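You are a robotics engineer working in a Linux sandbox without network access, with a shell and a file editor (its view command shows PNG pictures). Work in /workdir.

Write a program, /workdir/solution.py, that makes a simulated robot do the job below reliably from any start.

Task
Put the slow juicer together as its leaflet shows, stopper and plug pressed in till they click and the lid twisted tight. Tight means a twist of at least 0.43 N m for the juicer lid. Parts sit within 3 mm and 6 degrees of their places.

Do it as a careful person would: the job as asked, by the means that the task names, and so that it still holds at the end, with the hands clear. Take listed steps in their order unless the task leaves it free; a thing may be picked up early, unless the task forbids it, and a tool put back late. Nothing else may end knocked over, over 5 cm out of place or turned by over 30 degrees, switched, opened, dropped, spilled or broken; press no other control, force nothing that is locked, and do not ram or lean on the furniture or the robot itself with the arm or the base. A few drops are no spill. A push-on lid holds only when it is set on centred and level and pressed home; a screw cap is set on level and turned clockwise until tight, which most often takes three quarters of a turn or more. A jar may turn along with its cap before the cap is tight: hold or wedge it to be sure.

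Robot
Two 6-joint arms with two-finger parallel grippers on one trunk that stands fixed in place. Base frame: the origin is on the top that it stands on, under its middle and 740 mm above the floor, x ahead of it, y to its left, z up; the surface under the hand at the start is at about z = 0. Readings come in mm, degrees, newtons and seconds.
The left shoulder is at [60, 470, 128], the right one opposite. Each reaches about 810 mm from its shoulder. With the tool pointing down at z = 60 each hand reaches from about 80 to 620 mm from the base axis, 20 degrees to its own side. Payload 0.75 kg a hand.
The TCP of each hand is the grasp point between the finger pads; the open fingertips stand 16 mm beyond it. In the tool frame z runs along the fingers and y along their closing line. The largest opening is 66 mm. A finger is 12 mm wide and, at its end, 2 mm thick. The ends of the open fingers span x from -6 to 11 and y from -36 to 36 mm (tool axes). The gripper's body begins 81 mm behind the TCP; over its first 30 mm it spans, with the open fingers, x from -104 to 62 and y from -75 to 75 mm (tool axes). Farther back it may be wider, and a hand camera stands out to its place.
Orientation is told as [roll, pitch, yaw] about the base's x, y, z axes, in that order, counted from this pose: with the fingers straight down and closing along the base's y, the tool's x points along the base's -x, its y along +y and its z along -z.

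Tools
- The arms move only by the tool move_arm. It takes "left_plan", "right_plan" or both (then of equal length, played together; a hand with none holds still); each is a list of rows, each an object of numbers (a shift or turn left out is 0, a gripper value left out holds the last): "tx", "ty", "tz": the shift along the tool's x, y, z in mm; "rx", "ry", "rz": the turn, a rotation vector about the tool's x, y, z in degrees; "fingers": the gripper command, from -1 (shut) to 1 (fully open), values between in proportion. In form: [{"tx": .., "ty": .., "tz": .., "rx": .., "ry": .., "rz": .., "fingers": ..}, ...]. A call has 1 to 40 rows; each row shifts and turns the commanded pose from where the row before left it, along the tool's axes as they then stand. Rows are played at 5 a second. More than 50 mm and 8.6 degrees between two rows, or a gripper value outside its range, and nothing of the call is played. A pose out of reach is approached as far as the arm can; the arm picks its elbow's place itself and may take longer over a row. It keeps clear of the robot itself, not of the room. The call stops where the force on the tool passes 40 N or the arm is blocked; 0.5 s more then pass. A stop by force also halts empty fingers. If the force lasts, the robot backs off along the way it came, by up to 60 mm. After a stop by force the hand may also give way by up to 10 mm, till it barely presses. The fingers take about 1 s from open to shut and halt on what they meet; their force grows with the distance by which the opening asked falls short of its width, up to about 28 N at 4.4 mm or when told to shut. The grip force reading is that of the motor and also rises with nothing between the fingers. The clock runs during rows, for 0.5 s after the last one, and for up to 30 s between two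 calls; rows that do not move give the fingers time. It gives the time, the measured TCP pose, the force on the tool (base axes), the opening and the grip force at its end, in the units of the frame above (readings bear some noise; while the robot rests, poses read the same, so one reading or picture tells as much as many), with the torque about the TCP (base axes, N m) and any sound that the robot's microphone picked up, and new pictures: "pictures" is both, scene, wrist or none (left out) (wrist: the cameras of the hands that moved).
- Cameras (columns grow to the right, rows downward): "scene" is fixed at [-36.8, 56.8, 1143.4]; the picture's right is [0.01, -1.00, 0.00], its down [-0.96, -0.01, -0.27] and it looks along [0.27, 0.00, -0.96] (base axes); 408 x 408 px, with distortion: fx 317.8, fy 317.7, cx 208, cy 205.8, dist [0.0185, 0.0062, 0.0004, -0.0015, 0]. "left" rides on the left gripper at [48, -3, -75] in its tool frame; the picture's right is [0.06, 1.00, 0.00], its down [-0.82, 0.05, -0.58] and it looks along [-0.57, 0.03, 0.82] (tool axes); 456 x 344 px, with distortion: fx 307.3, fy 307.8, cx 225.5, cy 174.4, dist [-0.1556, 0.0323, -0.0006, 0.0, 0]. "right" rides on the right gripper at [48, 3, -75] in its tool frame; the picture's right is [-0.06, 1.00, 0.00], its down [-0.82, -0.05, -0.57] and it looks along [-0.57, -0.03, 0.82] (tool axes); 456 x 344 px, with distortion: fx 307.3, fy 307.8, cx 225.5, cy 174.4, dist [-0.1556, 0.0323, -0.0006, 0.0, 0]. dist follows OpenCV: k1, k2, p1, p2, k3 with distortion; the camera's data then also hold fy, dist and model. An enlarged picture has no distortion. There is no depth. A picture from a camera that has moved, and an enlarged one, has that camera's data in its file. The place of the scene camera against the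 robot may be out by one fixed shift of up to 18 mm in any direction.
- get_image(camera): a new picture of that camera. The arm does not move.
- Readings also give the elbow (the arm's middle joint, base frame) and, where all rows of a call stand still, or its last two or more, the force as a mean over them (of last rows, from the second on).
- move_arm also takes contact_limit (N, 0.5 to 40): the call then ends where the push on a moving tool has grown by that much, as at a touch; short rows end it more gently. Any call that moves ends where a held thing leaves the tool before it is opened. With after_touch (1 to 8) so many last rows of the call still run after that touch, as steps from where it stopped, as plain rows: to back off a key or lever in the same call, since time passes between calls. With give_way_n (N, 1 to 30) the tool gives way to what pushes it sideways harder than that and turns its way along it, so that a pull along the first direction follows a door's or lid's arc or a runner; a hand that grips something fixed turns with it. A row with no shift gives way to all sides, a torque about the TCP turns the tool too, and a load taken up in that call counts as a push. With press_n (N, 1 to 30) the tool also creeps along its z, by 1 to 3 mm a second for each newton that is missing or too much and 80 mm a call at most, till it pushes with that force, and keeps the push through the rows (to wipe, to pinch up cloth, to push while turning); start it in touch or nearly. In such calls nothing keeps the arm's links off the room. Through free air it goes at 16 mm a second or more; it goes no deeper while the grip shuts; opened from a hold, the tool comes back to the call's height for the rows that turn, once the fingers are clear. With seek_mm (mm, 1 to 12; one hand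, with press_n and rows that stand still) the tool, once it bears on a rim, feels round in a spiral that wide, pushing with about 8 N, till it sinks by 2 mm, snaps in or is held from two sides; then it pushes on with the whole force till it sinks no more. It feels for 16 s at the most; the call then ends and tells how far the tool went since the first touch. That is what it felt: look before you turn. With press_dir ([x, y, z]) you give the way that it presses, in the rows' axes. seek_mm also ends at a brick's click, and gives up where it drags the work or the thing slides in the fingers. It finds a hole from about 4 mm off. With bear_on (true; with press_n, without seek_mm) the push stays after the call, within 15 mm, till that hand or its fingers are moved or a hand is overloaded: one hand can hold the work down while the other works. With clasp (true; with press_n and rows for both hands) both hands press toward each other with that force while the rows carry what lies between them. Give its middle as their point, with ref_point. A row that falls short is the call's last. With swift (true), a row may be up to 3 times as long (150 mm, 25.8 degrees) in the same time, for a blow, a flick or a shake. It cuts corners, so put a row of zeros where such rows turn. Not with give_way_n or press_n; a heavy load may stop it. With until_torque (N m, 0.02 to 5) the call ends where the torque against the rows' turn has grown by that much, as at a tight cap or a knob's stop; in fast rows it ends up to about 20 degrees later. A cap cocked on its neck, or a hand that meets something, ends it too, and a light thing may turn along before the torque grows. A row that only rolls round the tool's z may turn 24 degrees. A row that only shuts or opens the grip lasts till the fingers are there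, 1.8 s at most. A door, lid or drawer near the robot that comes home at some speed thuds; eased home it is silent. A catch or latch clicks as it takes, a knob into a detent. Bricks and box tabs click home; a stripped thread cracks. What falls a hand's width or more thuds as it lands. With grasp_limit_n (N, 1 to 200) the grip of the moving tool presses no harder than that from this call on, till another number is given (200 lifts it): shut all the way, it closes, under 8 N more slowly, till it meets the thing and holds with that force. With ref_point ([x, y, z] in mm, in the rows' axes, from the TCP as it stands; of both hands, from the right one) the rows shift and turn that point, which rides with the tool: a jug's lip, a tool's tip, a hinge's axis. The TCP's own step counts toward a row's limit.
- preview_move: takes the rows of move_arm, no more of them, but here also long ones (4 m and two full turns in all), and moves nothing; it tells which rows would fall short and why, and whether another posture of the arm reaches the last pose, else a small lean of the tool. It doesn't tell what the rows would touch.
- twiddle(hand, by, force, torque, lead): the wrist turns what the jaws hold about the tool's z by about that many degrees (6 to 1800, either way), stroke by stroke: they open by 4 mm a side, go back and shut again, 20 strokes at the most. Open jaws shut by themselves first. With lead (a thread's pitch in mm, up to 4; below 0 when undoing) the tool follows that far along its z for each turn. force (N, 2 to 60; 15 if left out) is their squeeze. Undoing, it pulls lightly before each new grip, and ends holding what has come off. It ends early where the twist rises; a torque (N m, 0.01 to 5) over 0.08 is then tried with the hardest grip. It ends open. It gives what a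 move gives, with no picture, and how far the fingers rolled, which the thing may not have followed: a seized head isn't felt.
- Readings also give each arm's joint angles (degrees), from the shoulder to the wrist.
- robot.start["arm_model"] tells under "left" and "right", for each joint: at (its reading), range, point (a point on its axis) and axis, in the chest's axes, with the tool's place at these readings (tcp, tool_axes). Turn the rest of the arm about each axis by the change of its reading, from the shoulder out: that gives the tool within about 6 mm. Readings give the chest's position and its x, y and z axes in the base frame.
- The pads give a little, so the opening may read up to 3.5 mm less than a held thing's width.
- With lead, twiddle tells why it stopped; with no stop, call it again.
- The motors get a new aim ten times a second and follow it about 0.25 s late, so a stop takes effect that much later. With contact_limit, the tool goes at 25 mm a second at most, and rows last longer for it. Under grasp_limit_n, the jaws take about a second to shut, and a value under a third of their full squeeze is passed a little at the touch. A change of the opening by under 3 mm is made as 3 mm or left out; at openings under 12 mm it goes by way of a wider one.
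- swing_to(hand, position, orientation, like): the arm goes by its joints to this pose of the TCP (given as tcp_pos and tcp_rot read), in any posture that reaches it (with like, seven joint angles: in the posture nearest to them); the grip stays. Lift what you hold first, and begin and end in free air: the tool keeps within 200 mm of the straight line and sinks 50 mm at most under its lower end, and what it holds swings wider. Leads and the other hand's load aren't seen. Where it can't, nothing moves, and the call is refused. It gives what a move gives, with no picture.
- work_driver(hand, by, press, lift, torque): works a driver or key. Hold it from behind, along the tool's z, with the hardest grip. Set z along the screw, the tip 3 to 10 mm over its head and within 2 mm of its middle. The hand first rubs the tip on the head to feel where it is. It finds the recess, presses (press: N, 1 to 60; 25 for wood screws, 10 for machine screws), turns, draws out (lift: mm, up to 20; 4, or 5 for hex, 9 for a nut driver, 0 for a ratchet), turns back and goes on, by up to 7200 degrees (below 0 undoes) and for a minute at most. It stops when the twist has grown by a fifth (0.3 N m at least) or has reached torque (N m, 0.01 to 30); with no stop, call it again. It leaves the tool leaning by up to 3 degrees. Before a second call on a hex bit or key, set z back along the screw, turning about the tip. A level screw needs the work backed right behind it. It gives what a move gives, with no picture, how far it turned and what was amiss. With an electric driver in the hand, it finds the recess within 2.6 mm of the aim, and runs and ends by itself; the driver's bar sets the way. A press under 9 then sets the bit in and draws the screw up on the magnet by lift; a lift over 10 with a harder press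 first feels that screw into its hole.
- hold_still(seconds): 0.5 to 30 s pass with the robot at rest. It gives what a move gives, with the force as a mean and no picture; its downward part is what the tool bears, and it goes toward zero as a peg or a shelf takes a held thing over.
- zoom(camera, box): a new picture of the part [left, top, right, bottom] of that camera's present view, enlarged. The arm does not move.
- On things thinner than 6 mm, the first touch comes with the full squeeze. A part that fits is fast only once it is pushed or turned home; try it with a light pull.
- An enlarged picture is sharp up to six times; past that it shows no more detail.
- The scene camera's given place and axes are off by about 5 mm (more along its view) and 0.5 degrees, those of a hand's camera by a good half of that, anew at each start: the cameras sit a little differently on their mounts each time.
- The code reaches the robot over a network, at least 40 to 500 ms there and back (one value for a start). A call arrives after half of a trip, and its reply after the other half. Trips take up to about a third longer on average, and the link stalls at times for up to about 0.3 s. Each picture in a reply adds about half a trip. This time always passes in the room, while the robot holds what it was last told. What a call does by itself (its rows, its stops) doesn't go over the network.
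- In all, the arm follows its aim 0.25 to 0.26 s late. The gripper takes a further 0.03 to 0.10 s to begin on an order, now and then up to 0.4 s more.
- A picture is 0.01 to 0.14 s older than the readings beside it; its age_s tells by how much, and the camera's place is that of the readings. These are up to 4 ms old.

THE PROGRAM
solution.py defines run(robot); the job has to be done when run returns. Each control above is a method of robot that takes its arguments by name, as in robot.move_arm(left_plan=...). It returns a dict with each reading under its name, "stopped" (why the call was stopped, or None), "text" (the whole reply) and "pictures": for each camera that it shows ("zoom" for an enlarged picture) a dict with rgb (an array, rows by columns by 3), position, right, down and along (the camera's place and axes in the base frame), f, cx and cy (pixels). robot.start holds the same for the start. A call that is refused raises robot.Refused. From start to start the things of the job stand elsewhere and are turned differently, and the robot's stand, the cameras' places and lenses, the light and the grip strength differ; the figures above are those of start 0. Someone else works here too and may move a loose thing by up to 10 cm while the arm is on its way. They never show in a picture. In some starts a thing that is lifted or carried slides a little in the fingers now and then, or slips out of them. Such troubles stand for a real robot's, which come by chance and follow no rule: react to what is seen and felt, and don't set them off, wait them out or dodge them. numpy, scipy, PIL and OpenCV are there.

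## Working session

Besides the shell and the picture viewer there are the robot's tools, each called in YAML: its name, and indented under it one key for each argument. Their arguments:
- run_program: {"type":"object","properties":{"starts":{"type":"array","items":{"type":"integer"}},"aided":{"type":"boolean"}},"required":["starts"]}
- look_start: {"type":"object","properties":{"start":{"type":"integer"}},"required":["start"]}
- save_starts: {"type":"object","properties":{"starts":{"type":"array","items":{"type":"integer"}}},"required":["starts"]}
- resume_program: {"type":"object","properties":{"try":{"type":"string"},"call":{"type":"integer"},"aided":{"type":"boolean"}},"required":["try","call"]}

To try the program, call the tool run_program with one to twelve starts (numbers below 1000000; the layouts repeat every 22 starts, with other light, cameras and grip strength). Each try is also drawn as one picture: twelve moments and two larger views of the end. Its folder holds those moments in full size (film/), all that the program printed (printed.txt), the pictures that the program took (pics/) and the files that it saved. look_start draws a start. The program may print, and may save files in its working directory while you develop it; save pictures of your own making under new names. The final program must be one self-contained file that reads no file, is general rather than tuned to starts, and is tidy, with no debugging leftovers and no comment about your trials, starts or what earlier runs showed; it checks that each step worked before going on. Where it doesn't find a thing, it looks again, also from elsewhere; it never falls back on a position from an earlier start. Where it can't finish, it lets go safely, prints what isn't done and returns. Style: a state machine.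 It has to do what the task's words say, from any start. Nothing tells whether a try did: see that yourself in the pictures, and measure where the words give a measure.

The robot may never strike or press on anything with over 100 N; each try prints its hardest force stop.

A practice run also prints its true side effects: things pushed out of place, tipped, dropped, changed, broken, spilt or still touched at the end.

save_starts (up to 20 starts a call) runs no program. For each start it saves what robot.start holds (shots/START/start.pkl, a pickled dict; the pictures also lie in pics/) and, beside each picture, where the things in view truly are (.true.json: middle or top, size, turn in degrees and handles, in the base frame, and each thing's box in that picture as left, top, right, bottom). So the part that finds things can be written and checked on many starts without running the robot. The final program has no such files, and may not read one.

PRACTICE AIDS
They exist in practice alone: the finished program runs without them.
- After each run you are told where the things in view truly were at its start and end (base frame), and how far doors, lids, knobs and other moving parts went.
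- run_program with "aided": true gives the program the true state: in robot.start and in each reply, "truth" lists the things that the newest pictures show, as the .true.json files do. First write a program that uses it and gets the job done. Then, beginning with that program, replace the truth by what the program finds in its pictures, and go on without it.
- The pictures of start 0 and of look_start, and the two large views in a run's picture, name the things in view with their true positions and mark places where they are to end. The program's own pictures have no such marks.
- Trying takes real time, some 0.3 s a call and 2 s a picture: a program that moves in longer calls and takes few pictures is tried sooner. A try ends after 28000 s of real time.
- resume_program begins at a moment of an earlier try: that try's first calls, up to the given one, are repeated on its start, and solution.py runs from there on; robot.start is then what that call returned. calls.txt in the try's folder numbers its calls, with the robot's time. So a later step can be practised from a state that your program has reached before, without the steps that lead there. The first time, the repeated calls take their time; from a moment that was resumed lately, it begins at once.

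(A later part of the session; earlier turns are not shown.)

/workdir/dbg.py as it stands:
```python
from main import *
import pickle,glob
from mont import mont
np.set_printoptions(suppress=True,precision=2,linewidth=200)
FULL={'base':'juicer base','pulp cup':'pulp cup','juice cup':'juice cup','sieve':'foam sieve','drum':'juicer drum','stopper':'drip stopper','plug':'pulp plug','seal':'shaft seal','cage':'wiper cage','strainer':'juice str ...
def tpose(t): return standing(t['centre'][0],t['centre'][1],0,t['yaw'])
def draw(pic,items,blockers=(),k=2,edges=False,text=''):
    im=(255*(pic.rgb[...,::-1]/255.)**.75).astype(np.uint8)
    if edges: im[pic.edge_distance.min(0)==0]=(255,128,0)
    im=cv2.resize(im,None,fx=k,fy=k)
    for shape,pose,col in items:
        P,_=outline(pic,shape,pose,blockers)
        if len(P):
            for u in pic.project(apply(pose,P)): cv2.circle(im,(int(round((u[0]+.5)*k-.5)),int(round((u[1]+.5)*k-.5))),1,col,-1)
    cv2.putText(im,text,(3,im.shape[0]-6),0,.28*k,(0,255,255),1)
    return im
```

```bash
cd /workdir; cat src/e_room.py src/f_parts.py
```

```text
# ---------------------------------------------------------------- room

def box_points(low, high, spacing=20):
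    axes = [np.linspace(a, b, 2 + int((b - a) / spacing)) for a, b in zip(low, high)]
    return np.stack(np.meshgrid(*axes), -1).reshape(-1, 3)


def table_points(low, high, step):
    return np.array([(x, y, 0.0) for x in np.arange(low[0], high[0], step) for y in np.arange(low[1], high[1], step)])


HAND_BODY = np.concatenate([box_points((-36, -83, -106), (36, 83, -66), 25), box_points((42, -26, -98), (70, 26, -66)),
                            box_points((-110, -28, -141), (-40, 28, -79), 25)])
FINGER = np.array([(2.5 + side * (6 + 0.3 * depth), thick, 16 - depth) for side in (-1, 0, 1) for depth, thick in
                   ((0, 2), (8, 5), (16, 8), (24, 13), (31, 17), (43, 22), (56, 26), (70, 26))])


def hand_points(opening):
    finger = FINGER + (0, opening / 2, 0)
    return np.concatenate([finger, finger * (1, -1, 1), HAND_BODY])


class Room:
    """What stands where, and how near the arms come to it."""

    def __init__(self):
        self.poses, self.seated = {}, set()
        self.leaflet = shift(2000)

    def seat(self, part):
        return self.poses[part.parent] @ shift(part.x, 0, part.z)

    def shift_all(self, change):
        self.poses = {name: change @ pose for name, pose in self.poses.items()}
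        self.leaflet = change @ self.leaflet

    def resting_spots(self):
        """Where a part that has fallen may lie: on the table, and on the level faces of the juicer."""
        spots, square = [table_points(*TABLE, 4)], table_points((-180, -72), (180, 72), 3)
        radius = norm(square)
        faces = [(Base.TRAY, radius > 67), (Base.DECK + Drum.FLOOR * ("drum" in self.seated), radius < 54)]
        spots += [apply(self.poses["base"], square[inside] + height * UP) for height, inside in faces]
        return np.concatenate(spots)

    def blockers(self, but=None):
        return [(SHAPES[name], pose) for name, pose in self.poses.items() if name != but]

    def gaps(self, points, but=None, table=True, fixtures=True):
        """How far each point is from the leaflet, the table, the robot's stands, what lies beyond them, and the parts."""
        sheet = apply(inverse(self.leaflet), points)
        gaps = np.maximum(box_gap(sheet, (-97, -205, 0), (100, 205, 270)),
                          0.44 * (sheet[:, 2] - 12) - 0.9 * (sheet[:, 0] + 97))
        if table:
            gaps = np.minimum(gaps, points[:, 2] + 6)
        if fixtures:
            stands = np.c_[points[:, 0] - 60, np.abs(points[:, 1]) - 470, points[:, 2]]
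            gaps = np.minimum.reduce([
                gaps, cylinder_gap(points, 47, 0, 85), box_gap(points, (-300, -32, 0), (22, 32, 900)),
                cylinder_gap(stands, 100, 0, 15), cylinder_gap(stands, 68, 0, 150),
                box_gap(points, (150, 440, 0), (900, 1200, 40)), box_gap(points, (0, -1200, 0), (900, -600, 60))])
        for name, pose in self.poses.items():
            shape = SHAPES[name]
            near = norm(points - pose[:3, 3]) < shape.bound + shape.height / 2 + 70
            if name != but and near.any():
                gaps[near] = np.minimum(gaps[near], shape.gap(apply(inverse(pose), points[near]), name in self.seated))
        return gaps

    def clearance(self, arm, path, points, but=None):
        """The least gap along a path of joint readings, of the arm's links and of points that ride with the tool."""
        spots, radii = [], []
        for joints in path:
            _, shoulder, elbow, wrist, _, _, tool = arm.frames(joints)
            spots += [apply(tool, points), np.linspace(elbow[:3, 3], wrist[:3, 3], 7),
                      apply(tool, [(0, 0, -130), (0, 0, -165)])]
            radii += [np.zeros(len(points)), np.full(9, 42.0)]
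        return float((self.gaps(np.concatenate(spots), but) - np.concatenate(radii)).min())

    def route(self, arm, goal, points):
        """Up, over and down to the goal's joint readings, no higher and no more roundabout than it takes."""
        pairs = sorted(itertools.product(self.risers(arm, arm.aim, points), self.risers(arm, goal, points)),
                       key=lambda pair: len(pair[0][0]) + len(pair[1][0]))
        random = np.random.default_rng(len(self.seated))
        ways = [(pair, np.zeros(6)) for pair in pairs]
        ways += [(pairs[random.integers(len(pairs))], random.normal(size=6) * (0, 10, 15, 15, 15, 50))
                 for _ in range(200)]
        best, best_score = None, -np.inf
        for ((up, up_gap), (down, down_gap)), detour in ways:
            if best_score >= (14 if detour.any() else 28):
                break
            count = 2 + int(max(norm(arm.tool(up[-1])[:3, 3] - arm.tool(down[-1])[:3, 3]) / 24,
                                (np.abs(up[-1] - down[-1]) + 2 * np.abs(detour)).max() / 5))
            shares = np.linspace(0, 1, count + 1)
            shares = (shares + shares ** 2 * (3 - 2 * shares))[:, None] / 2
            over = list(np.clip(up[-1] + (down[-1] - up[-1]) * shares + detour * np.sin(np.pi * shares),
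                                LOWEST - 2, HIGHEST + 2))
            if min(up_gap, down_gap) > best_score + 1:
                score = min(self.clearance(arm, over, points), up_gap, down_gap, 28.0)
                if score > best_score + 1 or score == 28:
                    best, best_score = up[1:] + over + down[::-1][1:], score
        if best_score < 5:
            raise Trouble(f"the {arm.side} arm has no free way")
        return best

    def risers(self, arm, joints, points):
        """Ways up from these joint readings, of growing height, each with its clearance."""
        pose, path, ways, gap = arm.tool(joints), [joints], [], np.inf
        spare = max(0.0, 28 - self.clearance(arm, path, points))
        for rise in range(0, 280, 20):
            if rise:
                higher = arm.reach(shift(0, 0, 20) @ pose)
                path = path + [path[-1] - (0, 2.5, 0, 0, 0, 0) if higher is None else higher]
                pose = arm.tool(path[-1])
                gap = min(gap, self.clearance(arm, path[-1:], points) + spare)
            if rise in (0, 40, 80, 140, 200, 260):
                ways.append((path, gap))
        return ways


# ---------------------------------------------------------------- parts and grasps

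@dataclass
class Part:
    """Where a part belongs and how the fingers take it."""

    name: str
    parent: str             # what it is seated on
    x: float                # its seat in the parent's frame
    z: float
    entry: float            # how far it is lowered from where it first meets what is there
    offset: float           # from its axis to the middle of what the fingers take
    width: float            # of what the fingers take
    tips: float             # height of the fingertips on it
    squashes: tuple = (1,)  # the shares of its width that the grip may leave it
    squeeze: float = 200
    drop: float = 0.0       # how far above the seat it is let go
    spare: float = 16.0     # by how much the fingers open wider than what they take

    @property
    def shape(self):
        return SHAPES[self.name]

    @property
    def opening(self):
        return min(66.0, self.width + self.spare)

    def grasp(self, turn, lean, side):
        """The tool's pose in the part's frame; it leans about the closing line."""
        tips = shift(0, side * self.offset, self.tips + 6 * abs(math.sin(math.radians(lean))))
        return spin(2, turn) @ tips @ spin(1, -lean) @ TOOL_DOWN @ shift(*-FINGERTIPS)


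PARTS = [
    Part("pulp cup", "base", Base.RING_X, Base.TRAY, 5, 34.3, 3, 54),
    Part("juice cup", "base", -Base.RING_X, Base.TRAY, 5, 34.3, 3, 54),
    Part("sieve", "juice cup", 0, 56, 11, 32.1, 10, 11, (0.64, 0.7, 0.76, 0.82, 0.9), drop=3),
    Part("drum", "base", 0, Base.DECK, 34, 56.1, 4, 30),
    Part("stopper", "drum", Drum.JUICE_X, 14, 9, 0, 20, 12, (0.86, 0.93, 1)),
    Part("plug", "drum", Drum.PULP_X, 14, 9, 0, 28, 12, (0.86, 0.93, 1)),
    Part("seal", "base", 0, 110, 9, 0, 24, 1.5, (0.7, 0.78, 0.86, 0.94), 6, drop=20),
    Part("cage", "base", 0, 110, 45, 45.25, 4.5, 47.5, spare=11),
    Part("strainer", "base", 0, 110, 55, 39.25, 4.5, 57),
    Part("auger", "base", 0, 119, 52, 0, 13.5, 58),
    Part("lid", "base", 0, 145.3, 9, 0, 43.4, 69, drop=3),
    Part("hopper", "base", 0, 225, 12, 45.75, 4.5, 27),
    Part("pusher", "base", 0, 194.3, 66, 0, 24.6, 60),
]
BUNGS = ("stopper", "plug")
PUSH_FITS = (*BUNGS, "seal")
STANDING_FREE = ("pulp cup", "juice cup", "sieve")
BACK = shift(0, 0, -55)
LEANS = (0, 10, -10, 20, -20, 30, -30, 40, -40, 50, -50, 60, -60, 125, -125, 140, -140)
TURNS = np.arange(0, 360, 15.0)


@dataclass
class Move:
    """One carry of a part, to its seat or to a free spot of the table."""

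    part: Part
    arm: Arm
    grasp: np.ndarray       # the tool in the part's frame
    source: np.ndarray
    target: np.ndarray
    to_seat: bool
    cost: float
    touch_up: bool = False  # the part stands in its seat under a spout and is only shifted a little
    holding: bool = False
    setbacks: int = 0
    last_seen: np.ndarray = None

    def __post_init__(self):
        self.last_seen = self.source[:3, 3]

    @property
    def entry(self):
        return self.part.entry if self.to_seat and not self.touch_up else 1.0

    @property
    def foot(self):
        """The middle of the part's underside, in the tool frame."""
        return inverse(self.grasp)[:3, 3]

    def tool(self, height=0.0):
        """The tool's pose with the part so far above its target."""
        return shift(0, 0, height) @ self.target @ self.grasp

    def height(self):
        return -self.arm.miss(self.tool(), self.foot)[2]


def awkwardness(room, arm, part, pose, rise, limit):
    """How ill a tool pose suits the arm, with the ways up and back from it, and how little room the hand has."""
    path = []
    for stop in (pose, shift(0, 0, rise) @ pose, pose @ BACK):
        path.append(arm.reach(stop, 3))
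        if path[-1] is None:
            return np.inf
    _, _, elbow, roll, pitch, twist = np.abs(path).T
    cost = ((max(0, 40 - elbow.min()) / 14) ** 2 + (max(0, 60 - elbow[0]) / 18) ** 2 + (roll.max() / 60) ** 2
            + (twist.max() / 200) ** 2 + (max(0, 35 - pitch.min()) / 10) ** 2)
    if part.name in PUSH_FITS and pose[2, 3] > Base.DECK:
        cost += (max(0, 68 - elbow[0]) / 8) ** 2
    gap = room.clearance(arm, path, hand_points(part.opening), part.name) if cost < limit else -np.inf
    return cost + 3 * (max(0, 14 - gap) / 10) ** 2 + 8 * max(0, 1.5 - gap)


def best_turn(room, arm, part, place, grasp, rise, limit=45.0):
    """The cost and pose of the turn about the part's own axis at which a grasp suits this place best."""
    best, lying = (np.inf, place), 45 < tilt(place) < 135
    if lying:
        place = place @ spin(2, bearing(place[2, :2]))
    for turn in (0,) if part.shape.keyed else (0, 180) if lying else TURNS:
        turned = place @ spin(2, turn)
        cost = awkwardness(room, arm, part, turned @ grasp, rise, min(limit, best[0]))
        if cost < min(limit, best[0]):
            best = cost, turned
    return best


def plan_move(room, arms, part, source, target, to_seat, limit=20.0):
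    """The move whose arm and grasp suit both the place where the part is and its target, or None."""
    best, least = None, (tilt(source) + tilt(target)) / 2
    for lean, arm, side, turn in itertools.product(LEANS, arms, (1, -1) if part.offset else (1,),
                                                   TURNS if part.shape.keyed else (0,)):
        grasp, cost = part.grasp(turn, lean, side), ((abs(lean) - least) / 20) ** 2
        if cost >= limit or (part.offset and abs(lean) > 60):
            continue
        picking, taken = best_turn(room, arm, part, source, grasp, 30, limit - cost)
        if cost + picking < limit:
            rise = part.entry + 22 if to_seat else 28
            putting, put = best_turn(room, arm, part, target, grasp, rise, limit - cost - picking)
            if cost + picking + putting < limit:
                limit = cost + picking + putting
                best = Move(part, arm, grasp, taken, put, to_seat, limit)
    return best


def free_spots(room, part, near):
    """Places on the table with room for the part and the fingers, well apart, the nearest to a point first."""
    spots = table_points((130, -400), (580, 330), 20)
    gaps = np.min([room.gaps(spots + (0, 0, z), part.name, table=False) for z in (8, 45)], axis=0)
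    spots = spots[gaps > part.shape.bound + 20]
    while len(spots):
        spot = spots[np.argmin(norm(spots[:, :2] - near[:2]))]
        spots = spots[norm(spots - spot) > 45]
        yield standing(*spot, bearing(room.poses["base"][:, 0]))


def plan(room, arms, part):
    """The part's next move: to its seat, or first to a spot where it stands better for that."""
    source, seat = room.poses[part.name], shift(0, 0, part.drop) @ room.seat(part)
    best = plan_move(room, arms, part, source, seat, True)
    limit = best.cost - 6 if best else 36.0
    rests = [rest for rest in part.shape.rests() if abs(tilt(rest) - 90) < 15] if tilt(source) > 140 else [np.eye(4)]
    for spot in itertools.islice(free_spots(room, part, (source + seat)[:3, 3] / 2), 24):
        if limit < 4:
            break
        for rest, yaw in itertools.product(rests, range(0, 360, 60) if tilt(source) > 140 else (0,)):
            onward = plan_move(room, arms, part, spot, seat, True, min(limit, 20))
            move = onward and plan_move(room, arms, part, source, spot @ spin(2, yaw) @ rest, False,
                                        min(limit - onward.cost, 24))
            if move:
                best, limit = move, move.cost + onward.cost - 4
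    return best


# ---------------------------------------------------------------- calibration

ERROR_SPREAD = np.array([0.6, 0.6, 0.6, 3, 3, 3, 8, 8, 4, 0.5, 0.5, 0.5, 2.5, 2.5, 2.5, 0.4, 0.4, 0.4])


def viewpoint(arm, point, turn, pitch, roll, distance):
    """The tool pose from which the hand's camera looks at a point; turn counts from the arm's own bearing."""
    heading = bearing(point - arm.shoulder[:3, 3])
    pose = spin(2, heading) @ spin(1, -pitch) @ spin(0, roll) @ spin(2, turn) @ TOOL_DOWN
    camera = pose @ arm.mount
    pose[:3, 3] = point - distance * camera[:3, 2] - camera[:3, 3]
    return pose


def adjust(arm, base, base_spread, sightings):
    """Fits the arm's errors and the base's place to sightings (joints, base in the camera, weight)."""
    def placed(values):
        return base @ standing(values[18], values[19], 0, values[20])

    def misses(values):
        arm.calibrate(values[:18])
        out = [values / np.r_[ERROR_SPREAD, base_spread]]
        for joints, seen, weight in sightings:
            miss = weight @ unscrew(inverse(arm.camera(joints) @ seen) @ placed(values))
            out.append(miss / (1 + miss @ miss / 40) ** 0.35)
        return np.concatenate(out)

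    values = least_squares(misses, np.r_[arm.errors, 0, 0, 0], x_scale=np.r_[ERROR_SPREAD, base_spread]).x
    arm.calibrate(values[:18])
    return placed(values)


def sighting(joints, picture, found):
    doubt = np.linalg.inv(found.information + 1e-3 * np.eye(6)) + np.diag([0.25, 0.25, 0.25, 0.08, 0.08, 0.08]) ** 2
    return joints, inverse(picture.pose) @ found.pose, np.linalg.cholesky(np.linalg.inv(doubt)).T
```

```bash
cd /workdir; cat src/g_scene.py dev.py; cat solution.py
```

```text
# ---------------------------------------------------------------- finding the parts

TABLE = np.array([(-60.0, -700.0), (820.0, 520.0)])
TILES = [(x, y) for x in (200, 540) for y in (-420, -80, 260)]


def overhead(robot):
    """Enlarged pictures of the scene camera, joined into one that looks straight down, at a pixel to the mm."""
    whole = robot.get_image(camera="scene")["pictures"]["scene"]
    view = Picture(whole)
    shots = [whole]
    for x, y in TILES:
        middle = np.array([x, y, 30.0])
        half = min(210 * view.scale(middle), view.size.min() / 2)
        centre = np.clip(view.project(middle), half, view.size - half)
        box = np.r_[centre - half, centre + half].tolist()
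        shots.append(robot.zoom(camera="scene", box=box)["pictures"]["zoom"])
    return join(shots)


def join(shots):
    (x, y, height), (near, right), (far, left) = shots[0]["position"], *TABLE
    floor = np.stack(np.meshgrid(np.arange(far, near, -1), np.arange(left, right, -1), [0.0], indexing="ij"), -1)[:, :, 0]
    rgb, weights = np.zeros(floor.shape, np.float32), np.full(floor.shape[:2], 1e-6, np.float32)
    for shot in shots:
        view = Picture(shot)
        pixels = view.project(floor).astype(np.float32)
        inside = np.minimum(pixels, view.size - 1 - pixels).min(-1)
        weight = np.clip(inside, 0, 20 if shot is not shots[0] else 0.01)
        rgb += weight[..., None] * cv2.remap(shot["rgb"], pixels, None, cv2.INTER_CUBIC)
        weights += weight
    return {"rgb": (rgb / weights[..., None]).astype(np.uint8), "position": (x, y, height), "right": (0, -1, 0),
            "down": (-1, 0, 0), "along": (0, 0, -1), "f": height, "cx": left - y, "cy": far - x}


def first(items):
    return items[0]


def tints(picture):
    """Every pixel's colour, in the terms of COLOURS."""
    red, green, blue = np.moveaxis(np.log(picture.plain + 0.03), -1, 0)
    light = (red + green + blue) / 3
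    table = table_points((50, -450), (520, 350), 10)
    table = table[picture.holds(table)]
    if len(table):
        light -= np.median(light[picture.index(picture.project(table))])
    return np.dstack([red - green, blue - green, light])


def likeness(colours, name):
    """From 1 for the colour of this thing down to 0."""
    colour = np.array(COLOURS[name], np.float32)
    spread = np.r_[0.1 + 0.2 * np.abs(colour[:2]), 0.35].astype(np.float32)
    return 1 / (1 + (((colours - colour) / spread) ** 2).sum(-1) / 4) ** 2


class Finder:
    """Searches a picture for things that rest on the table, by their colours and edges."""

    SURE = 0.33

    def __init__(self, picture, room):
        self.picture, self.room, self.colours = picture, room, tints(picture)

    def leaflet(self):
        """The leaflet's place, from the front edge of the sheet behind the base, or None."""
        base = self.room.poses["base"]
        xs, ys = base[0, 3] + np.arange(120, 450, 2.0), base[1, 3] + np.arange(-400, 400, 4.0)
        spots = np.stack(np.meshgrid(xs, ys, [0.0], indexing="ij"), -1)[:, :, 0]
        paper = likeness(self.colours[self.picture.index(self.picture.project(spots))], "leaflet") > 0.4
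        share = cv2.blur(paper.astype(np.float32), (104, 3))
        rows = np.flatnonzero(share.max(1) > 0.7)
        if len(rows):
            row = share[min(rows[0] + 2, len(xs) - 1)]
            return standing(xs[rows[0]] + 92, ys[row > row.max() - 0.02].mean())
        return None

    def matches(self, shape, rest, alike, spots):
        """How well a shape in this rest pose matches at each spot."""
        picture, scores = self.picture, np.zeros(len(spots))
        cells = spots[:, 0] // 130 * 100 + spots[:, 1] // 130
        for cell in np.unique(cells):
            middle = spots[cells == cell].mean(0)
            pose, offsets = shift(*middle) @ rest, (spots[cells == cell] - middle)[:, None]
            points, tangents = outline(picture, shape, pose, ())
            if len(points) >= 8:
                every = 1 + len(points) // 70
                points, skin = apply(pose, points[::every]), apply(pose, shape.skin[::3])
                skin = skin[picture.sees(skin, [(shape, pose)])]
                normals = picture.normals(points, tangents[::every] @ pose[:3, :3].T)
                edges = picture.nearness(picture.project(points + offsets), normals, 3 * picture.scale(middle))
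                colour = alike[picture.index(picture.project(skin + offsets))].sum(1) / max(len(skin), 1)
                scores[cells == cell] = edges.mean(1) * (0.4 + colour)
        return scores

    def colour(self, name, pose):
        """How well the picture has the thing's colour where it would show."""
        skin = apply(pose, SHAPES[name].skin)
        skin = skin[self.picture.sees(skin, [(SHAPES[name], pose), *self.room.blockers(name)])]
        return likeness(self.colours[self.picture.index(self.picture.project(skin))], name).sum() / (len(skin) + 3)

    def confirm(self, name, guess):
        """The score and pose of a thing that rests near the guess; one with a front and a back is tried both ways."""
        shape, found = SHAPES[name], []
        frame = shift(*apply(guess, (0, 0, shape.height / 2)))
        spread = (3, 3, 0, 0, 0, 5 * (shape.keyed or 1 < tilt(guess) < 179))
        for turn in (0, 180) if shape.keyed else (0,):
            best = fit([self.picture], shape, guess @ spin(2, turn), spread, frame, self.room.blockers(name))
            found.append((best.merit * (0.4 + self.colour(name, best.pose)), best.pose))
        return max(found, key=first)

    def candidates(self, name, rests, spots, count=4):
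        """The best places for a thing among these spots, as pairs of score and pose."""
        picture, shape, alike = self.picture, SHAPES[name], likeness(self.colours, name)
        spots, guesses = spots[picture.holds(spots)], []
        for rest in rests if len(spots) else ():
            middle = apply(rest, (0, 0, shape.height / 2))
            width = 1 + int(min(2 * shape.radius, 110) * picture.scale(spots.mean(0)))
            promise = cv2.blur(alike, (width, width))[picture.index(picture.project(spots + middle[2] * UP))]
            yaws = range(0, 180, 12) if shape.keyed else range(0, 360, 15) if 1 < tilt(rest) < 179 else (0,)
            hopeful, own = spots[np.argsort(-promise)[:12000 if len(yaws) == 1 else 3000]], []
            for yaw in yaws:
                pose = spin(2, yaw) @ shift(-middle[0], -middle[1]) @ rest
                scores = self.matches(shape, pose, alike, hopeful)
                for _ in range(count):
                    best = np.argmax(scores)
                    own.append((scores[best], shift(*hopeful[best]) @ pose))
                    scores[norm(hopeful - hopeful[best]) < shape.radius / 2] = 0
            guesses += sorted(own, key=first)[-count:]
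        return sorted((self.confirm(name, guess) for _, guess in guesses), key=first, reverse=True)

    def find(self, names, spots, toppled):
        """Puts into the room those of these parts that show at one of the spots, the surest first."""
        room, found = self.room, []
        spots = spots[room.gaps(spots + 6 * UP, table=False, fixtures=False) > 0]
        for name in names:
            rests = SHAPES[name].rests()[:None if toppled else 1]
            found += [(score - 0.03 * (tilt(pose) > 1), name, pose) for score, pose in self.candidates(name, rests, spots)]
        for score, name, pose in sorted(found, key=first, reverse=True):
            inside = room.gaps(apply(pose, SHAPES[name].skin), table=False, fixtures=False) < -2
            if score > self.SURE and name not in room.poses and inside.mean() < 0.1:
                room.poses[name] = pose


import main, os, time, sys
from dbg import *
SHORT={v:k for k,v in FULL.items()}
def r1(v): return '['+' '.join('%.1f'%x for x in np.ravel(v))+']'
LOG=[]
def say(*a):
    LOG.append(' '.join(str(x) for x in a)); open('log.txt','a').write(LOG[-1]+'\n')
class Spy:
    def __init__(s,r): s._r=r; s.start=r.start; s.Refused=r.Refused; s.n=0; s.truth={}; s.job=None; s.t=0; s.take(r.start); s.fill()
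    def fill(s):
        s.start=dict(s.start); s.start['pictures']=dict(s.start.get('pictures') or {})
        for c in('scene','left','right'):
            if c not in s.start['pictures']: s.start['pictures'][c]=s.get_image(camera=c)['pictures'][c]
    def take(s,r):
        for t in r.get('truth') or []:
            n=SHORT.get(t['name'],t['name']); o=s.truth.get(n); m=s.job and s.job.move
            if n in FULL and o and (norm(np.array(t['centre'])-o['ref'])>1.8) and not (m and m.part.name==n and m.holding): say('    [%d] MOVED'%s.n,n,r1(o['ref']),r1(t['centre']),t['tilt']); o=None
            t['ref']=t['centre'] if o is None or (m and m.part.name==n and m.holding) else o['ref']; s.truth[n]=t
    def __getattr__(s,name):
        def f(**k):
            r=getattr(s._r,name)(**k); s.n+=1; s.take(r); s.t=r.get('time_s',s.t)
            if r.get('heard') or r.get('stopped'): say('    [%d]'%s.n,r.get('heard'),r.get('stopped'))
            if name=='twiddle' or 'seek_mm' in k: say('    [%d]'%s.n,name,[l for l in r['text'].split('\n') if not l.startswith(('time_s','left_','right_','chest','truth'))],r.get('right_wrist_torque'))
            return r
        return f
def tr(spy,n):
    t=spy.truth.get(n); return t and 'T%s z%.0f tilt %s yaw %.0f'%(r1(t['centre'][:2]),t['foot_top_z'][0],t['tilt'],t['yaw'])
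class Dev(Job):
    cheat=True; cache=True; k=0
    def save(s,tag,pic,items,text=''):
        s.k+=1; cv2.imwrite(f'd{s.k:03d}_{tag.replace(" ","")}.jpg',draw(pic,items,text=text),[1,80])
    def survey(s):
        if not s.cheat: return Job.survey(s)
        s.park(); s.robot.get_image(camera='scene')
        for n in FULL:
            t=s.robot.truth.get(n)
            if t is None: say('not in truth',n); continue
            if n not in s.room.seated and not (n=='base' and s.calibrated):
                s.room.poses[n]=standing(*t['centre'][:2],t['foot_top_z'][0],t['yaw'])
                if s.calibrated: s.room.poses[n]=shift(*s.off)@s.room.poses[n]
                if n in s.presume and t['foot_top_z'][0]>8: s.room.seated.add(n)
        if s.robot.start['time_s']>5 and s.presume:
            for p in PARTS:
                if p.name not in s.room.poses: s.room.poses[p.name]=s.room.seat(p); s.room.seated.add(p.name)
        if 'juicer leaflet' in s.robot.truth: s.room.leaflet=standing(*s.robot.truth['juicer leaflet']['centre'][:2])
        s.presume=()
        return s.choose if s.calibrated else s.calibrate
    presume=[p.name for p in PARTS]
    def calibrate(s):
        st=s.robot.start; key='/workdir/tmp/cal2_%s.pkl'%'_'.join('%.0f'%v for v in st['pictures']['scene']['position'])
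        if s.cache and os.path.exists(key):
            c=pickle.load(open(key,'rb'))
            for a,e in zip(s.arms,c['errors']): a.calibrate(e)
            if s.cheat:
                off=c['base'][:3,3]-c['true']
                for n in s.room.poses: s.room.poses[n]=shift(*off)@s.room.poses[n]
                s.room.poses['base'][:3,:3]=c['base'][:3,:3]
            else: s.room.place_base(c['base'])
            s.calibrated=True; s.off=c['base'][:3,3]-c['true']; return s.choose if s.cheat else s.survey
        t=s.room.poses['base'][:3,3].copy(); nxt=Job.calibrate(s)
        if 'base' in s.robot.truth: t=np.r_[s.robot.truth['base']['centre'][:2],0]
        s.off=s.room.poses['base'][:3,3]-t; say(' off',r1(s.off),*[r1(a.errors) for a in s.arms])
        pickle.dump(dict(errors=[a.errors for a in s.arms],base=s.room.poses['base'],true=t),open(key,'wb')); return nxt
    def shifted(s):
        pass
PU=[]
def PUSH(arm):
    t='P '+' '.join('%.0f'%v for v in PU); PU.clear(); return t
def install(job,spy):
    import functools
    fit0=main.fit; job.fits=[]
    def fit1(pics,shape,guess,spread,frame=None,blockers=(),tries=3):
        f=fit0(pics,shape,guess,spread,frame,blockers,tries); job.fits.append((pics[0],shape,guess,f)); return f
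    main.fit=fit1
    def wrap_(obj,name,after):
        f=getattr(obj,name)
        @functools.wraps(f)
        def g(*a,**k):
            job.fits.clear() if name in('locate','check_hold') else 0
            b=job.move and job.move.grasp.copy()
            try: r=f(*a,**k)
            except Exception as e:
                if name=='check_hold' and job.fits: after(None,a,k,b)
                raise
            after(r,a,k,b); return r
        setattr(obj,name,g)
    def a_locate(r,a,k,b):
        pic=job.fits[-1][0]; job.save(a[1]+'_look',pic,[(SHAPES[a[1]],r.pose,(0,255,0))],'%.2f'%r.support)
        say('  look',a[1],'sup %.2f seen %.2f'%(r.support,r.seen),r1(r.pose[:3,3]-a[2][:3,3]),'tilt %.1f'%tilt(r.pose),tr(spy,a[1])); keep('look',a[1],pic,r.pose)
    def a_hold(r,a,k,b):
        m=job.move; pic,shape,guess,f=max(job.fits[-len(m.part.squashes):],key=lambda t:t[3].merit); job.save(m.part.name+'_hold',pic,[(shape,f.pose,(0,255,0))],'%.2f'%f.support)
        P=m.arm.tool()@inverse(m.grasp)
        say('  hold sup %.2f seen %.2f k %.2f n %d'%(f.support,f.seen,np.linalg.det(guess),len(job.fits)),r1(unscrew(shift(0,0,-12)@inverse(m.grasp)@b@shift(0,0,12))),'open',m.arm.opening,'tilt %.1f'%tilt(P),'at',r1(P[:3,3]-job.off),tr(spy,m.part.name))
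        keep('hold',m.part.name,pic,f.pose)
    def keep(kind,name,pic,pose):
        pickle.dump(dict(kind=kind,name=name,rgb=pic.rgb,cam=pic.pose,focal=pic.focal,centre=pic.centre,lens=pic.lens,fingers=(pic.blockers[0][0].half*2,pic.blockers[0][1]),pose=pose,poses=dict(job.room.poses),seated=set(job.room.seated),truth=dict(spy.truth),off=job.off),open('p%03d.pkl'%job.k,'wb'))
    def a_drum(r,a,k,b):
        pic,shape,G,g=job.fits[-1]; job.save('spouts',pic,[(shape,g.pose,(0,255,0))],'%.2f'%g.support); m=job.move; B=job.room.poses['base']
        say('     spouts sup %.2f seen %.2f'%(g.support,g.seen),r1((g.pose-B)[:2,3]),'yaw %.1f'%(bearing(g.pose[:,0])-bearing(B[:,0])),tr(spy,'drum'))
    wrap_(job,'follow_drum',a_drum)
    wrap_(job,'locate',a_locate); wrap_(job,'check_hold',a_hold)
    for arm in job.arms:
        def a_motion(name,arm=arm):
            def after(r,a,k,b):
                m=job.move
                if name=='bear_down' and a[1]==0 or name=='sink' and sys._getframe(2).f_code.co_name=='come_down': return
                if m and m.holding: say('   [%d]'%spy.n,name,a[1:] if name=='bear_down' else '','%.1f'%(r or 0),'foot',r1(-arm.miss(m.tool(),m.foot)),'tilt %.1f'%tilt(arm.tool()@inverse(m.grasp)),r1(arm.reply[arm.side+'_force']),arm.opening,PUSH(arm))
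                elif name=='bear_down': say('   [%d]'%spy.n,name,a[1:],'%.1f'%r,'tips',r1(apply(arm.tool(),FINGERTIPS)-m.target[:3,3]),r1(arm.reply[arm.side+'_force']))
                else: say('   [%d]'%spy.n,name,r1(-arm.miss(a[0],a[1])),PUSH(arm))
            return after
        for name in('come_down','bear_down','sink'): wrap_(arm,name,a_motion(name))
        def a_press(r,a,k,b,arm=arm): say('   [%d] press'%spy.n,a[0],'tips',r1(apply(arm.tool(),FINGERTIPS)-job.room.seat(job.move.part)[:3,3]),'elbow %.0f'%arm.joints[2],r1(arm.reply[arm.side+'_force']),arm.opening)
        def a_roll(r,a,k,b,arm=arm):
            if r>0.2 or a[0]<0: say('   [%d] roll %.0f'%(spy.n,a[0]),r,'q6 %.0f'%arm.joints[5],tr(spy,'lid'))
        wrap_(arm,'press',a_press); wrap_(arm,'roll',a_roll)
        def pushing(point,arm=arm,f=arm.pushing):
            v=f(point); PU.append(v); return v
        arm.pushing=pushing
    def state(name):
        f=getattr(job,name)
        @functools.wraps(f)
        def g():
            m=job.move
            if name=='approach': say('==',m.part.name,m.arm.side,'lean %.0f cost %.1f'%(180-tilt(m.grasp),m.cost),'' if m.to_seat else 'RELAY '+r1(m.target[:2,3]),'call',spy.n,'t %.0f real %.0f'%(spy.t,time.time()-T0))
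            elif name not in('choose','grasp','carry','lower','release','verify'): say(' >',name,'call',spy.n)
            try: return f()
            except Exception as e: say(' TROUBLE',name,e); raise
        setattr(job,name,g)
    for name in STATES:
        if hasattr(job,name): state(name)
STATES='survey calibrate choose approach grasp carry lower release click tighten verify recover push_seal inspect search finish'.split()
def run(robot,**opt):
    global T0; T0=time.time()
    spy=Spy(robot); job=spy.job=Dev(spy); job.off=np.zeros(3); job.__dict__.update(opt); install(job,spy)
    try: job.run()
    finally:
        spy.get_image(camera='scene'); say('END t %.0f real %.0f calls %d'%(spy.t,time.time()-T0,spy.n))
        for n in FULL: say('  ',n,tr(spy,n))
import sys; sys.path.insert(0,'/workdir')
from dev import run
```

```bash
cd /workdir; cat src/h_job.py
```

```text
# ---------------------------------------------------------------- the job

CALIBRATION_VIEWS = ((0, 0, 0, 260), (70, 15, 0, 250), (-70, 15, 0, 250), (150, 35, 0, 240), (0, 10, 25, 220),
                     (0, 10, -25, 220), (-150, 45, 10, 240), (100, 30, -20, 200), (-100, 30, 20, 200), (0, -12, 0, 190))
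PARKING = (60, 85, 20)          # how far out the idle arms are swung, in the order in which it is tried
TIGHT, TIGHTEST = 0.52, 0.66    # N m on the lid as the wrist reads it, friction allowed for: enough, and the aim
PATIENCE = 9                    # troubles with one part before the job is given up
HOPS = [(radius * math.cos(2.4 * k), radius * math.sin(2.4 * k), (0, 2, -2, 3.5, -3.5)[k % 5])
        for k, radius in enumerate(0.75 * np.sqrt(np.arange(12)))]


class Job:
    """The state machine. Each state is a method that returns the next one; Trouble leads to recover."""

    def __init__(self, robot):
        self.robot = robot
        self.arms = [Arm(robot, "right"), Arm(robot, "left")]
        self.room = Room()
        self.scene_error = np.eye(4)
        self.calibrated = False
        self.move = None
        self.troubles = 0
        self.fastened = set()

    def run(self):
        state = self.survey
        while state:
            try:
                state = state()
            except (Trouble, self.robot.Refused) as trouble:
                print(f"{state.__name__}: {trouble}")
                self.troubles += 1
                state = self.recover if self.troubles < PATIENCE else self.give_up if self.troubles < PATIENCE + 3 else None
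        for part in PARTS:
            if part.name not in self.room.seated:
                print(f"Not done: the {part.name} is not in its place.")

    @property
    def next_part(self):
        return next((part for part in PARTS if part.name not in self.room.seated), None)

    @property
    def missing(self):
        return [part.name for part in PARTS if part.name not in self.room.poses]

    # ---- ways

    def travel(self, arm, pose, opening=None):
        """Takes the hand, with what it holds, through free air to a pose."""
        goal = arm.reach(pose, -2)
        if goal is None:
            raise Trouble(f"the {arm.side} arm does not reach there")
        arm.synchronise()
        points = hand_points(max(arm.opening, opening or 0))
        if self.move and self.move.holding and self.move.arm is arm:
            points = np.r_[points, apply(inverse(self.move.grasp), self.move.part.shape.points[::5])]
        arm.trim = np.zeros(6)
        arm.follow(self.room.route(arm, goal, points), opening)

    def park(self, but=None, swing=PARKING[0]):
        """Swings the arms out to the sides, where they hide nothing and are out of each other's way."""
        for arm in self.arms:
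            pose = arm.shoulder @ spin(2, swing * arm.outward) @ shift(400, 0, 192) @ TOOL_DOWN
            if arm is not but and norm(arm.miss(pose, FINGERTIPS)) > 40:
                self.travel(arm, pose)

    def back_off(self, arm, opening):
        """Stops pushing, opens the fingers and draws them away."""
        arm.synchronise()
        arm.bear_down(FINGERTIPS, 0)
        here = arm.tool()
        arm.grip(opening)
        arm.slide(here @ shift(0, 0, -25), 5)
        arm.slide(here @ BACK, 10)

    def over_shaft(self, height):
        """The right arm takes over, upright over the shaft; returns its pose with the fingertips at this height."""
        arm = self.move.arm = self.arms[0]
        self.park(but=arm)
        base = self.room.poses["base"][:3, 3]
        return standing(*base + UP * (height + FINGERTIPS[2]), bearing(base - arm.shoulder[:3, 3])) @ TOOL_DOWN

    # ---- looks

    def view(self, arms, point, turn, pitch, roll, distance):
        """Takes a hand's camera to about this view of a point; returns its arm, or None if none gets there."""
        arms = sorted(arms, key=lambda arm: norm(point - arm.shoulder[:3, 3]))
        for more, arm in itertools.product((0, 10, 20, 30), arms):
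            pose = viewpoint(arm, point, turn, pitch + more, roll, distance)
            joints = arm.reach(pose, 3)
            if joints is not None and self.room.clearance(arm, [joints], hand_points(66)) > 35:
                self.park(but=arm)
                self.travel(arm, pose, 66)
                return arm
        return None

    def locate(self, picture, name, guess, spread):
        """The part's pose near the guess in a picture, or None if its edges and colour don't show there."""
        shape = SHAPES[name]
        found = fit([picture], shape, guess, spread, shift(*guess[:3, 3]), self.room.blockers(name))
        coloured = shape.clear or Finder(picture, self.room).colour(name, found.pose) > 0.12
        return found.pose if coloured and found.support > (0.36 if shape.clear else 0.52) else None

    def check_hold(self):
        """Finds how the part really sits in the fingers."""
        move, arm, part = self.move, self.move.arm, self.move.part
        picture, tool = arm.look(), arm.tool()
        enough = 0.42 if part.shape.clear else 0.55
        for spread in ((1, 1, 2, 2.5, 2.5, 3.5), (5, 2, 6, 7, 12, 8), (5, 2, 6, 7, 30, 8)):
            squashes = [tool @ np.diag([1, share, 1, 1]) @ inverse(move.grasp) for share in part.squashes]
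            found, guess = max(((fit([picture], part.shape, guess, spread, tool @ shift(0, 0, 12)), guess)
                                for guess in squashes), key=lambda pair: pair[0].merit)
            if found.support > enough or arm.empty:
                break
        if found.support < (enough if arm.empty else enough - 0.1):
            raise Trouble(f"the {part.name} doesn't show in the fingers")
        move.grasp = move.grasp @ inverse(tool) @ guess @ np.linalg.inv(found.pose) @ tool
        return picture

    def off_seat(self, part):
        """How far the part is beside and above its seat, and how much it is tilted."""
        off = inverse(self.room.seat(part)) @ self.room.poses[part.name]
        return norm(off[:2, 3]), off[2, 3], tilt(off)

    # ---- states: finding

    def survey(self):
        """The scene camera finds the base and the loose parts; where one is missing, the arms step aside."""
        room = self.room
        for swing in PARKING:
            self.park(swing=swing)
            shot = overhead(self.robot)
            finder = Finder(Picture(shot, self.scene_error @ camera_pose(shot)), room)
            if "base" not in room.poses and not self.find_base(finder):
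                continue
            for name, pose in list(room.poses.items()):
                if name not in ("base", *room.seated) and finder.confirm(name, pose)[0] < Finder.SURE:
                    del room.poses[name]
            spots = table_points(*TABLE, 4)
            if not self.calibrated:
                finder.find(self.missing, spots, toppled=False)
            finder.find(self.missing, spots, toppled=True)
            if not self.missing or self.move and self.missing == [self.move.part.name] and self.near_juicer():
                break
        if "base" not in room.poses:
            raise Trouble("the scene camera doesn't find the base")
        return self.choose if self.calibrated else self.calibrate

    def near_juicer(self):
        return norm((self.move.last_seen - self.room.poses["base"][:3, 3])[:2]) < 180

    def find_base(self, finder):
        """Finds the base, whose size also tells the scene camera's height, and the leaflet behind it."""
        score, pose = finder.candidates("base", [np.eye(4)], table_points((150, -350), (600, 250), 4))[0]
        if score < 0.55:
            return False
        pose = pose @ spin(2, 180 * (pose[1, 0] > 0))
        pose = fit([finder.picture], SHAPES["base"], pose, (5, 5, 12, 0, 0, 1)).pose
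        self.scene_error = shift(0, 0, -pose[2, 3])
        finder.picture.pose = self.scene_error @ finder.picture.pose
        self.room.poses["base"] = self.scene_error @ pose
        leaflet = finder.leaflet()
        if leaflet is not None:
            self.room.leaflet = leaflet
        return True

    def calibrate(self):
        """Each hand's camera sees the base from several sides, which tells the errors of its arm."""
        room, base_shape = self.room, SHAPES["base"]
        for arm, spread in zip(self.arms, ((15, 15, 1), (0.1, 0.1, 0.02))):
            start, sightings = room.poses["base"], []
            for view in CALIBRATION_VIEWS:
                base = room.poses["base"]
                if not self.view([arm], apply(base, (0, 0, 90)), *view):
                    continue
                picture, blockers = arm.look(), room.blockers("base")
                doubt = np.array([18, 18, 8, 2.5, 2.5, 3]) * (1 if len(sightings) < 3 else 0.4)
                found = fit([picture], base_shape, base, doubt, base @ shift(0, 0, 100), blockers, 5)
                found = fit([picture], base_shape, found.pose, (3, 3, 3, 1, 1, 1), blockers=blockers)
                if found.support > 0.55:
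                    sightings.append(sighting(arm.joints, picture, found))
                    change = adjust(arm, start, spread, sightings) @ inverse(base)
                    room.shift_all(change)
                    self.scene_error = change @ self.scene_error
            if len(sightings) < 5:
                raise Trouble(f"the {arm.side} hand's camera doesn't find the base")
        self.calibrated = True
        return self.survey

    def search(self):
        """The hands' cameras look for a part that the scene camera doesn't find: at its seat, then all round."""
        room, part = self.room, self.next_part
        seat, base = room.seat(part), room.poses["base"]
        for turn in (0, 90):
            arm = self.view(self.arms, seat[:3, 3] + part.shape.height / 2 * UP, turn, 0, 0, 210)
            picture = arm and arm.look()
            for height in (0, part.drop + part.entry / 2, part.drop + part.entry) if arm else ():
                pose = self.locate(picture, part.name, shift(0, 0, height) @ seat, (6, 6, 7, 9, 9, 3))
                if pose is not None:
                    room.poses[part.name] = pose
                    return self.choose
        for x, y in ((0, 0), (-150, -130), (150, -130), (-150, 130), (150, 130), (330, 0), (-330, 0), (330, 200)):
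            arm = self.view(self.arms, apply(base, (x, y, 0)), 0, 0, 0, 400)
            if arm:
                Finder(arm.look(), room).find([part.name], room.resting_spots(), toppled=True)
            if part.name in room.poses:
                return self.choose
        raise Trouble(f"the {part.name} is nowhere to be seen")

    # ---- states: carrying

    def choose(self):
        part = self.next_part
        if part is None:
            self.park()
            return None
        if part.name not in self.room.poses:
            return self.search
        move = plan(self.room, self.arms, part)
        if move is None:
            del self.room.poses[part.name]
            raise Trouble(f"no arm can take the {part.name}")
        self.move = move
        move.touch_up = part.name in STANDING_FREE and "drum" in self.room.seated and self.off_seat(part)[0] < 10
        return self.approach

    def approach(self):
        """Takes the hand near the part and has a close look at it."""
        room, move, arm, part = self.room, self.move, self.move.arm, self.move.part
        self.park(but=arm)
        self.travel(arm, move.source @ move.grasp @ BACK, part.opening)
        picture, toppled = arm.look(), tilt(move.source) > 45
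        on_table = move.source[2, 3] < 5 and not toppled
        spread = (7, 7, 1.5, 0.5, 0.5, 3 * part.shape.keyed) if on_table else (3, 3, 2, 3, 3, 2 + 6 * toppled)
        pose = self.locate(picture, part.name, move.source, spread)
        if pose is None:
            del room.poses[part.name]
            raise Trouble(f"the {part.name} is not where it was")
        move.source = room.poses[part.name] = levelled(pose) if on_table else pose
        return self.judge() or self.grasp

    def grasp(self):
        move, arm, part = self.move, self.move.arm, self.move.part
        pose = move.source @ move.grasp
        clear = apply(move.source, part.shape.points)[:, 2].max() - apply(pose, FINGERTIPS)[2] + 5
        before = pose
        if part.offset and tilt(move.source) > 45:
            before = shift(*move.source[:3, 2] * (part.shape.height - part.tips + 6)) @ pose
        arm.slide(shift(0, 0, clear + 14) @ before)
        if arm.come_down(before, FINGERTIPS, clear, 1.5, 5) > 4:
            raise Trouble(f"the fingers meet something above the {part.name}")
        if before is not pose:
            arm.correct(pose)
        arm.settle(pose, FINGERTIPS, 1.2)
        arm.grip(0, part.squeeze)
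        move.grasp, move.holding = inverse(move.source) @ arm.tool(), True
        del self.room.poses[part.name]
        arm.rise(10 if move.touch_up else 30)
        return self.carry

    def carry(self):
        move, arm, part = self.move, self.move.arm, self.move.part
        self.check_hold()
        if not move.touch_up:
            hover = move.entry + (40 if part.name in BUNGS else 22)
            cost, move.target = best_turn(self.room, arm, part, move.target, move.grasp, hover)
            if cost == np.inf:
                return self.put_aside
            self.travel(arm, move.tool(hover))
            picture = self.check_hold()
            if move.to_seat and part.name in BUNGS:
                self.follow_drum(picture, [(part.shape, arm.tool() @ inverse(move.grasp))])
                move.target[:2, 3] = self.room.seat(part)[:2, 3]
                arm.slide(move.tool(move.entry + 18))
        arm.sounds = ""
        return self.lower

    def follow_drum(self, picture, blockers):
        """The drum has some play on the base; its black spouts tell where it stands now."""
        found = fit([picture], SPOUTS, self.room.poses["drum"], (0.8, 0.8, 0.2, 0.1, 0.1, 1.2),
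                    blockers=self.room.blockers("drum") + blockers)
        if found.support > 0.4 and found.seen > 0.15:
            self.room.poses["drum"] = found.pose

    def lower(self):
        """Lowers the part gently; where it comes to rest on an edge, lifts it and tries a little to the side."""
        move, arm, part = self.move, self.move.arm, self.move.part
        height = move.entry
        for x, y, turn in HOPS[:None if move.to_seat and not move.touch_up else 1]:
            place = shift(x, y) @ move.target @ spin(2, turn * part.shape.keyed)
            height = arm.come_down(place @ move.grasp, move.foot, height + 3, 0.4)
            if part.name == "auger" and move.to_seat and 3 < height < 30:
                height = self.turn_in()
            if height < 3 or not move.to_seat or move.touch_up:
                return self.release
            arm.rise(16)
            self.check_hold()
        raise Trouble(f"the {part.name} stays {height:.0f} mm above its place")

    def turn_in(self):
        """Turns the auger to and fro under a light push till its socket takes the six-sided shaft."""
        move, arm = self.move, self.move.arm
        start = move.height()
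        for turn in [6] * 6 + [-6] * 12:
            move.target = move.target @ spin(2, turn)
            arm.bear_down(move.foot, 6, turn)
            if move.height() < start - 2.5:
                arm.bear_down(move.foot, 0)
                return arm.sink(move.tool(), move.foot)
        return move.height()

    def release(self):
        """Lets go; a push fit is first pushed as far as the grip bears."""
        move, arm, part = self.move, self.move.arm, self.move.part
        if move.to_seat and part.name in BUNGS and self.press_till(self.clicked, (10, 14, 18)):
            self.fastened.add(part.name)
        if move.to_seat and part.name == "seal":
            arm.grip(0)
            self.press_till(lambda: move.height() < -10, (10, 14, 18, 20))
        move.holding = False
        self.room.poses[part.name] = shift(0, 0, -part.drop * move.to_seat) @ move.target
        self.back_off(arm, part.opening)
        return self.verify if move.to_seat else self.choose

    def put_aside(self):
        """Sets a part that is held badly down on a free spot of the table."""
        move, arm, part = self.move, self.move.arm, self.move.part
        for spot in free_spots(self.room, part, move.last_seen):
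            cost, move.target = best_turn(self.room, arm, part, spot, move.grasp, 45)
            if cost < 15:
                break
        else:
            raise Trouble(f"there is no room to set the {part.name} down")
        move.to_seat = False
        self.travel(arm, move.tool(45))
        arm.come_down(move.tool(), move.foot, 27, 2.0)
        move.holding = False
        self.back_off(arm, part.opening)
        raise Trouble(f"the {part.name} has to be taken anew")

    # ---- states: fastening

    def clicked(self):
        return "snap" in self.move.arm.sounds

    def press_till(self, home, forces):
        """Presses harder and harder till a test says that the part is home; returns the test's last word."""
        for force in forces:
            if home():
                break
            self.move.arm.press(force)
        return home()

    def click(self):
        """Presses a bung that hasn't clicked yet home with the shut fingertips."""
        move, arm, part = self.move, self.move.arm, self.move.part
        pose = arm.tool()
        corner = FINGERTIPS + (np.clip(-60 * pose[2, 0], -5, 5), 0, 0)
        top = np.r_[self.room.poses[part.name][:2, 3], self.room.seat(part)[2, 3] + part.shape.height]
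        pose = shift(*top - apply(pose, corner) - 2 * UP) @ pose
        arm.slide(shift(0, 0, 26) @ pose, opening=0)
        arm.come_down(pose, corner, 11, 0.8)
        home = self.press_till(self.clicked, (14, 18, 22, 26, 30, 30))
        self.back_off(arm, 0)
        if not home:
            raise Trouble(f"the {part.name} doesn't click")
        self.fastened.add(part.name)
        return self.verify

    def push_seal(self):
        """The fingertips straddle the shaft and push the seal down to the drum's floor."""
        part = self.move.part
        pose = self.over_shaft(part.z + part.shape.height - 2) @ shift(-FINGERTIPS[0])
        arm = self.move.arm
        self.travel(arm, shift(0, 0, 45) @ pose, 18)
        arm.come_down(pose, FINGERTIPS, 27, 0.5)
        home = self.press_till(lambda: arm.miss(pose, FINGERTIPS)[2] > -3.6, (12, 16, 20, 23, 26, 28, 30, 30))
        self.back_off(arm, 30)
        if not home:
            raise Trouble("the seal doesn't go down the shaft")
        self.room.poses["seal"] = self.room.seat(part)
        self.fastened.add("seal")
        return self.verify

    def tighten(self):
        """Takes the lid by its chute and turns it clockwise, stroke by stroke, till the wrist reads that it is tight."""
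        pose = self.over_shaft(self.move.part.z + 56) @ spin(2, -150)
        arm, axis, most = self.move.arm, (0, 0, FINGERTIPS[2]), 0.0
        self.travel(arm, shift(0, 0, 58) @ pose, 66)
        arm.come_down(pose, axis, 41, 1.0, 7)
        for stroke in range(5):
            arm.settle(pose, axis)
            arm.grip(0)
            turned, slipped, torque, peak = 0, 0, 0.0, 0.0
            while peak < TIGHTEST and slipped < 4 and turned < 290:
                step = 3 if max(most, peak) > 0.25 else 12
                turned, torque = turned + step, arm.roll(step)
                slipped, peak = (slipped + 1) * (peak > max(torque, 0.25)), max(peak, torque)
            most = max(most, peak)
            arm.roll(-2 * torque)
            arm.grip(66)
            if most >= max(TIGHT, TIGHTEST - 0.05 * stroke):
                break
            arm.roll(-turned)
        self.back_off(arm, 66)
        if most < TIGHT:
            raise Trouble(f"the lid takes only {most:.2f} N m")
        self.fastened.add("lid")
        return self.verify

    # ---- states: checking

    def judge(self):
        """The state that follows for a part seen at its seat; None if it has to be taken and put in anew."""
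        part = self.move.part
        beside, above, slant = self.off_seat(part)
        fasten = {"stopper": self.click, "plug": self.click, "seal": self.push_seal, "lid": self.tighten}.get(part.name)
        if part.name in self.fastened:
            return self.accept if beside < 5 and abs(above) < 5 else None
        if fasten:
            return fasten if beside < 3.5 and -4 < above < part.drop + 5 and slant < 8 - 4 * (part.name == "lid") else None
        play = 3.5 if part.name not in STANDING_FREE else 3.0 if self.move.touch_up else 2.0 + 0.4 * self.troubles
        return self.accept if beside < play and abs(above) < 3 and slant < 4 else None

    def verify(self):
        """Looks at the part that the hand has just let go."""
        room, part = self.room, self.move.part
        loose = part.drop if part.name == "seal" and part.name not in self.fastened else 0
        guess = shift(0, 0, loose / 2) @ room.poses.pop(part.name)
        pose = self.locate(self.move.arm.look(), part.name, guess, (2, 2, 2.5 + loose / 3, 2, 2, 1.5 * part.shape.keyed))
        if pose is None:
            raise Trouble(f"the {part.name} doesn't show in its place")
        room.poses[part.name] = pose
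        state = self.judge()
        if state is None:
            print("verify: the {} is {:.1f} mm beside and {:.1f} mm above its place, tilted by {:.0f} degrees"
                  .format(part.name, *self.off_seat(part)))
            self.fastened.discard(part.name)
            self.troubles += 1
        return state or (self.choose if self.troubles < PATIENCE else self.give_up)

    def accept(self):
        """Counts the part as seated. The sieve is light, so it is looked at again after the presses beside it."""
        room, part = self.room, self.move.part
        seat = room.seat(part)
        if part.name in STANDING_FREE:
            seat[:2, 3] = room.poses[part.name][:2, 3]
        room.poses[part.name] = seat
        room.seated.add(part.name)
        room.seated -= {"plug": {"sieve"}, "pusher": {"sieve", "pulp cup"}}.get(part.name, set())
        self.troubles = 0
        return self.choose

    # ---- states: when something has gone wrong

    def recover(self):
        """Goes on with a part that is still in the fingers; else clears the hand and looks at everything again."""
        move = self.move
        for arm in self.arms:
            arm.synchronise()
        if move and move.holding and not move.arm.empty:
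            move.setbacks += 1
            if not move.touch_up:
                over_seat = norm(move.arm.miss(move.tool(), move.foot)[:2]) < 15
                move.arm.rise(float(np.clip((move.entry + 22 - move.height()) * over_seat, 10, 90)))
                return self.carry if move.setbacks < 3 else self.put_aside
            return self.release
        if move:
            move.last_seen, move.holding = apply(move.arm.tool(), move.foot), False
            if self.room.clearance(move.arm, [move.arm.joints], hand_points(66)) < 25 or move.arm.opening < 10:
                move.arm.grip(max(move.part.opening, move.arm.opening))
                move.arm.rise(40)
        return self.survey

    def give_up(self):
        """Sets down what is held and clears the hands."""
        for arm in self.arms:
            arm.synchronise()
        if self.move and self.move.holding and not self.move.arm.empty:
            return self.put_aside
        self.park()
        return None


def run(robot):
    Job(robot).run()
```

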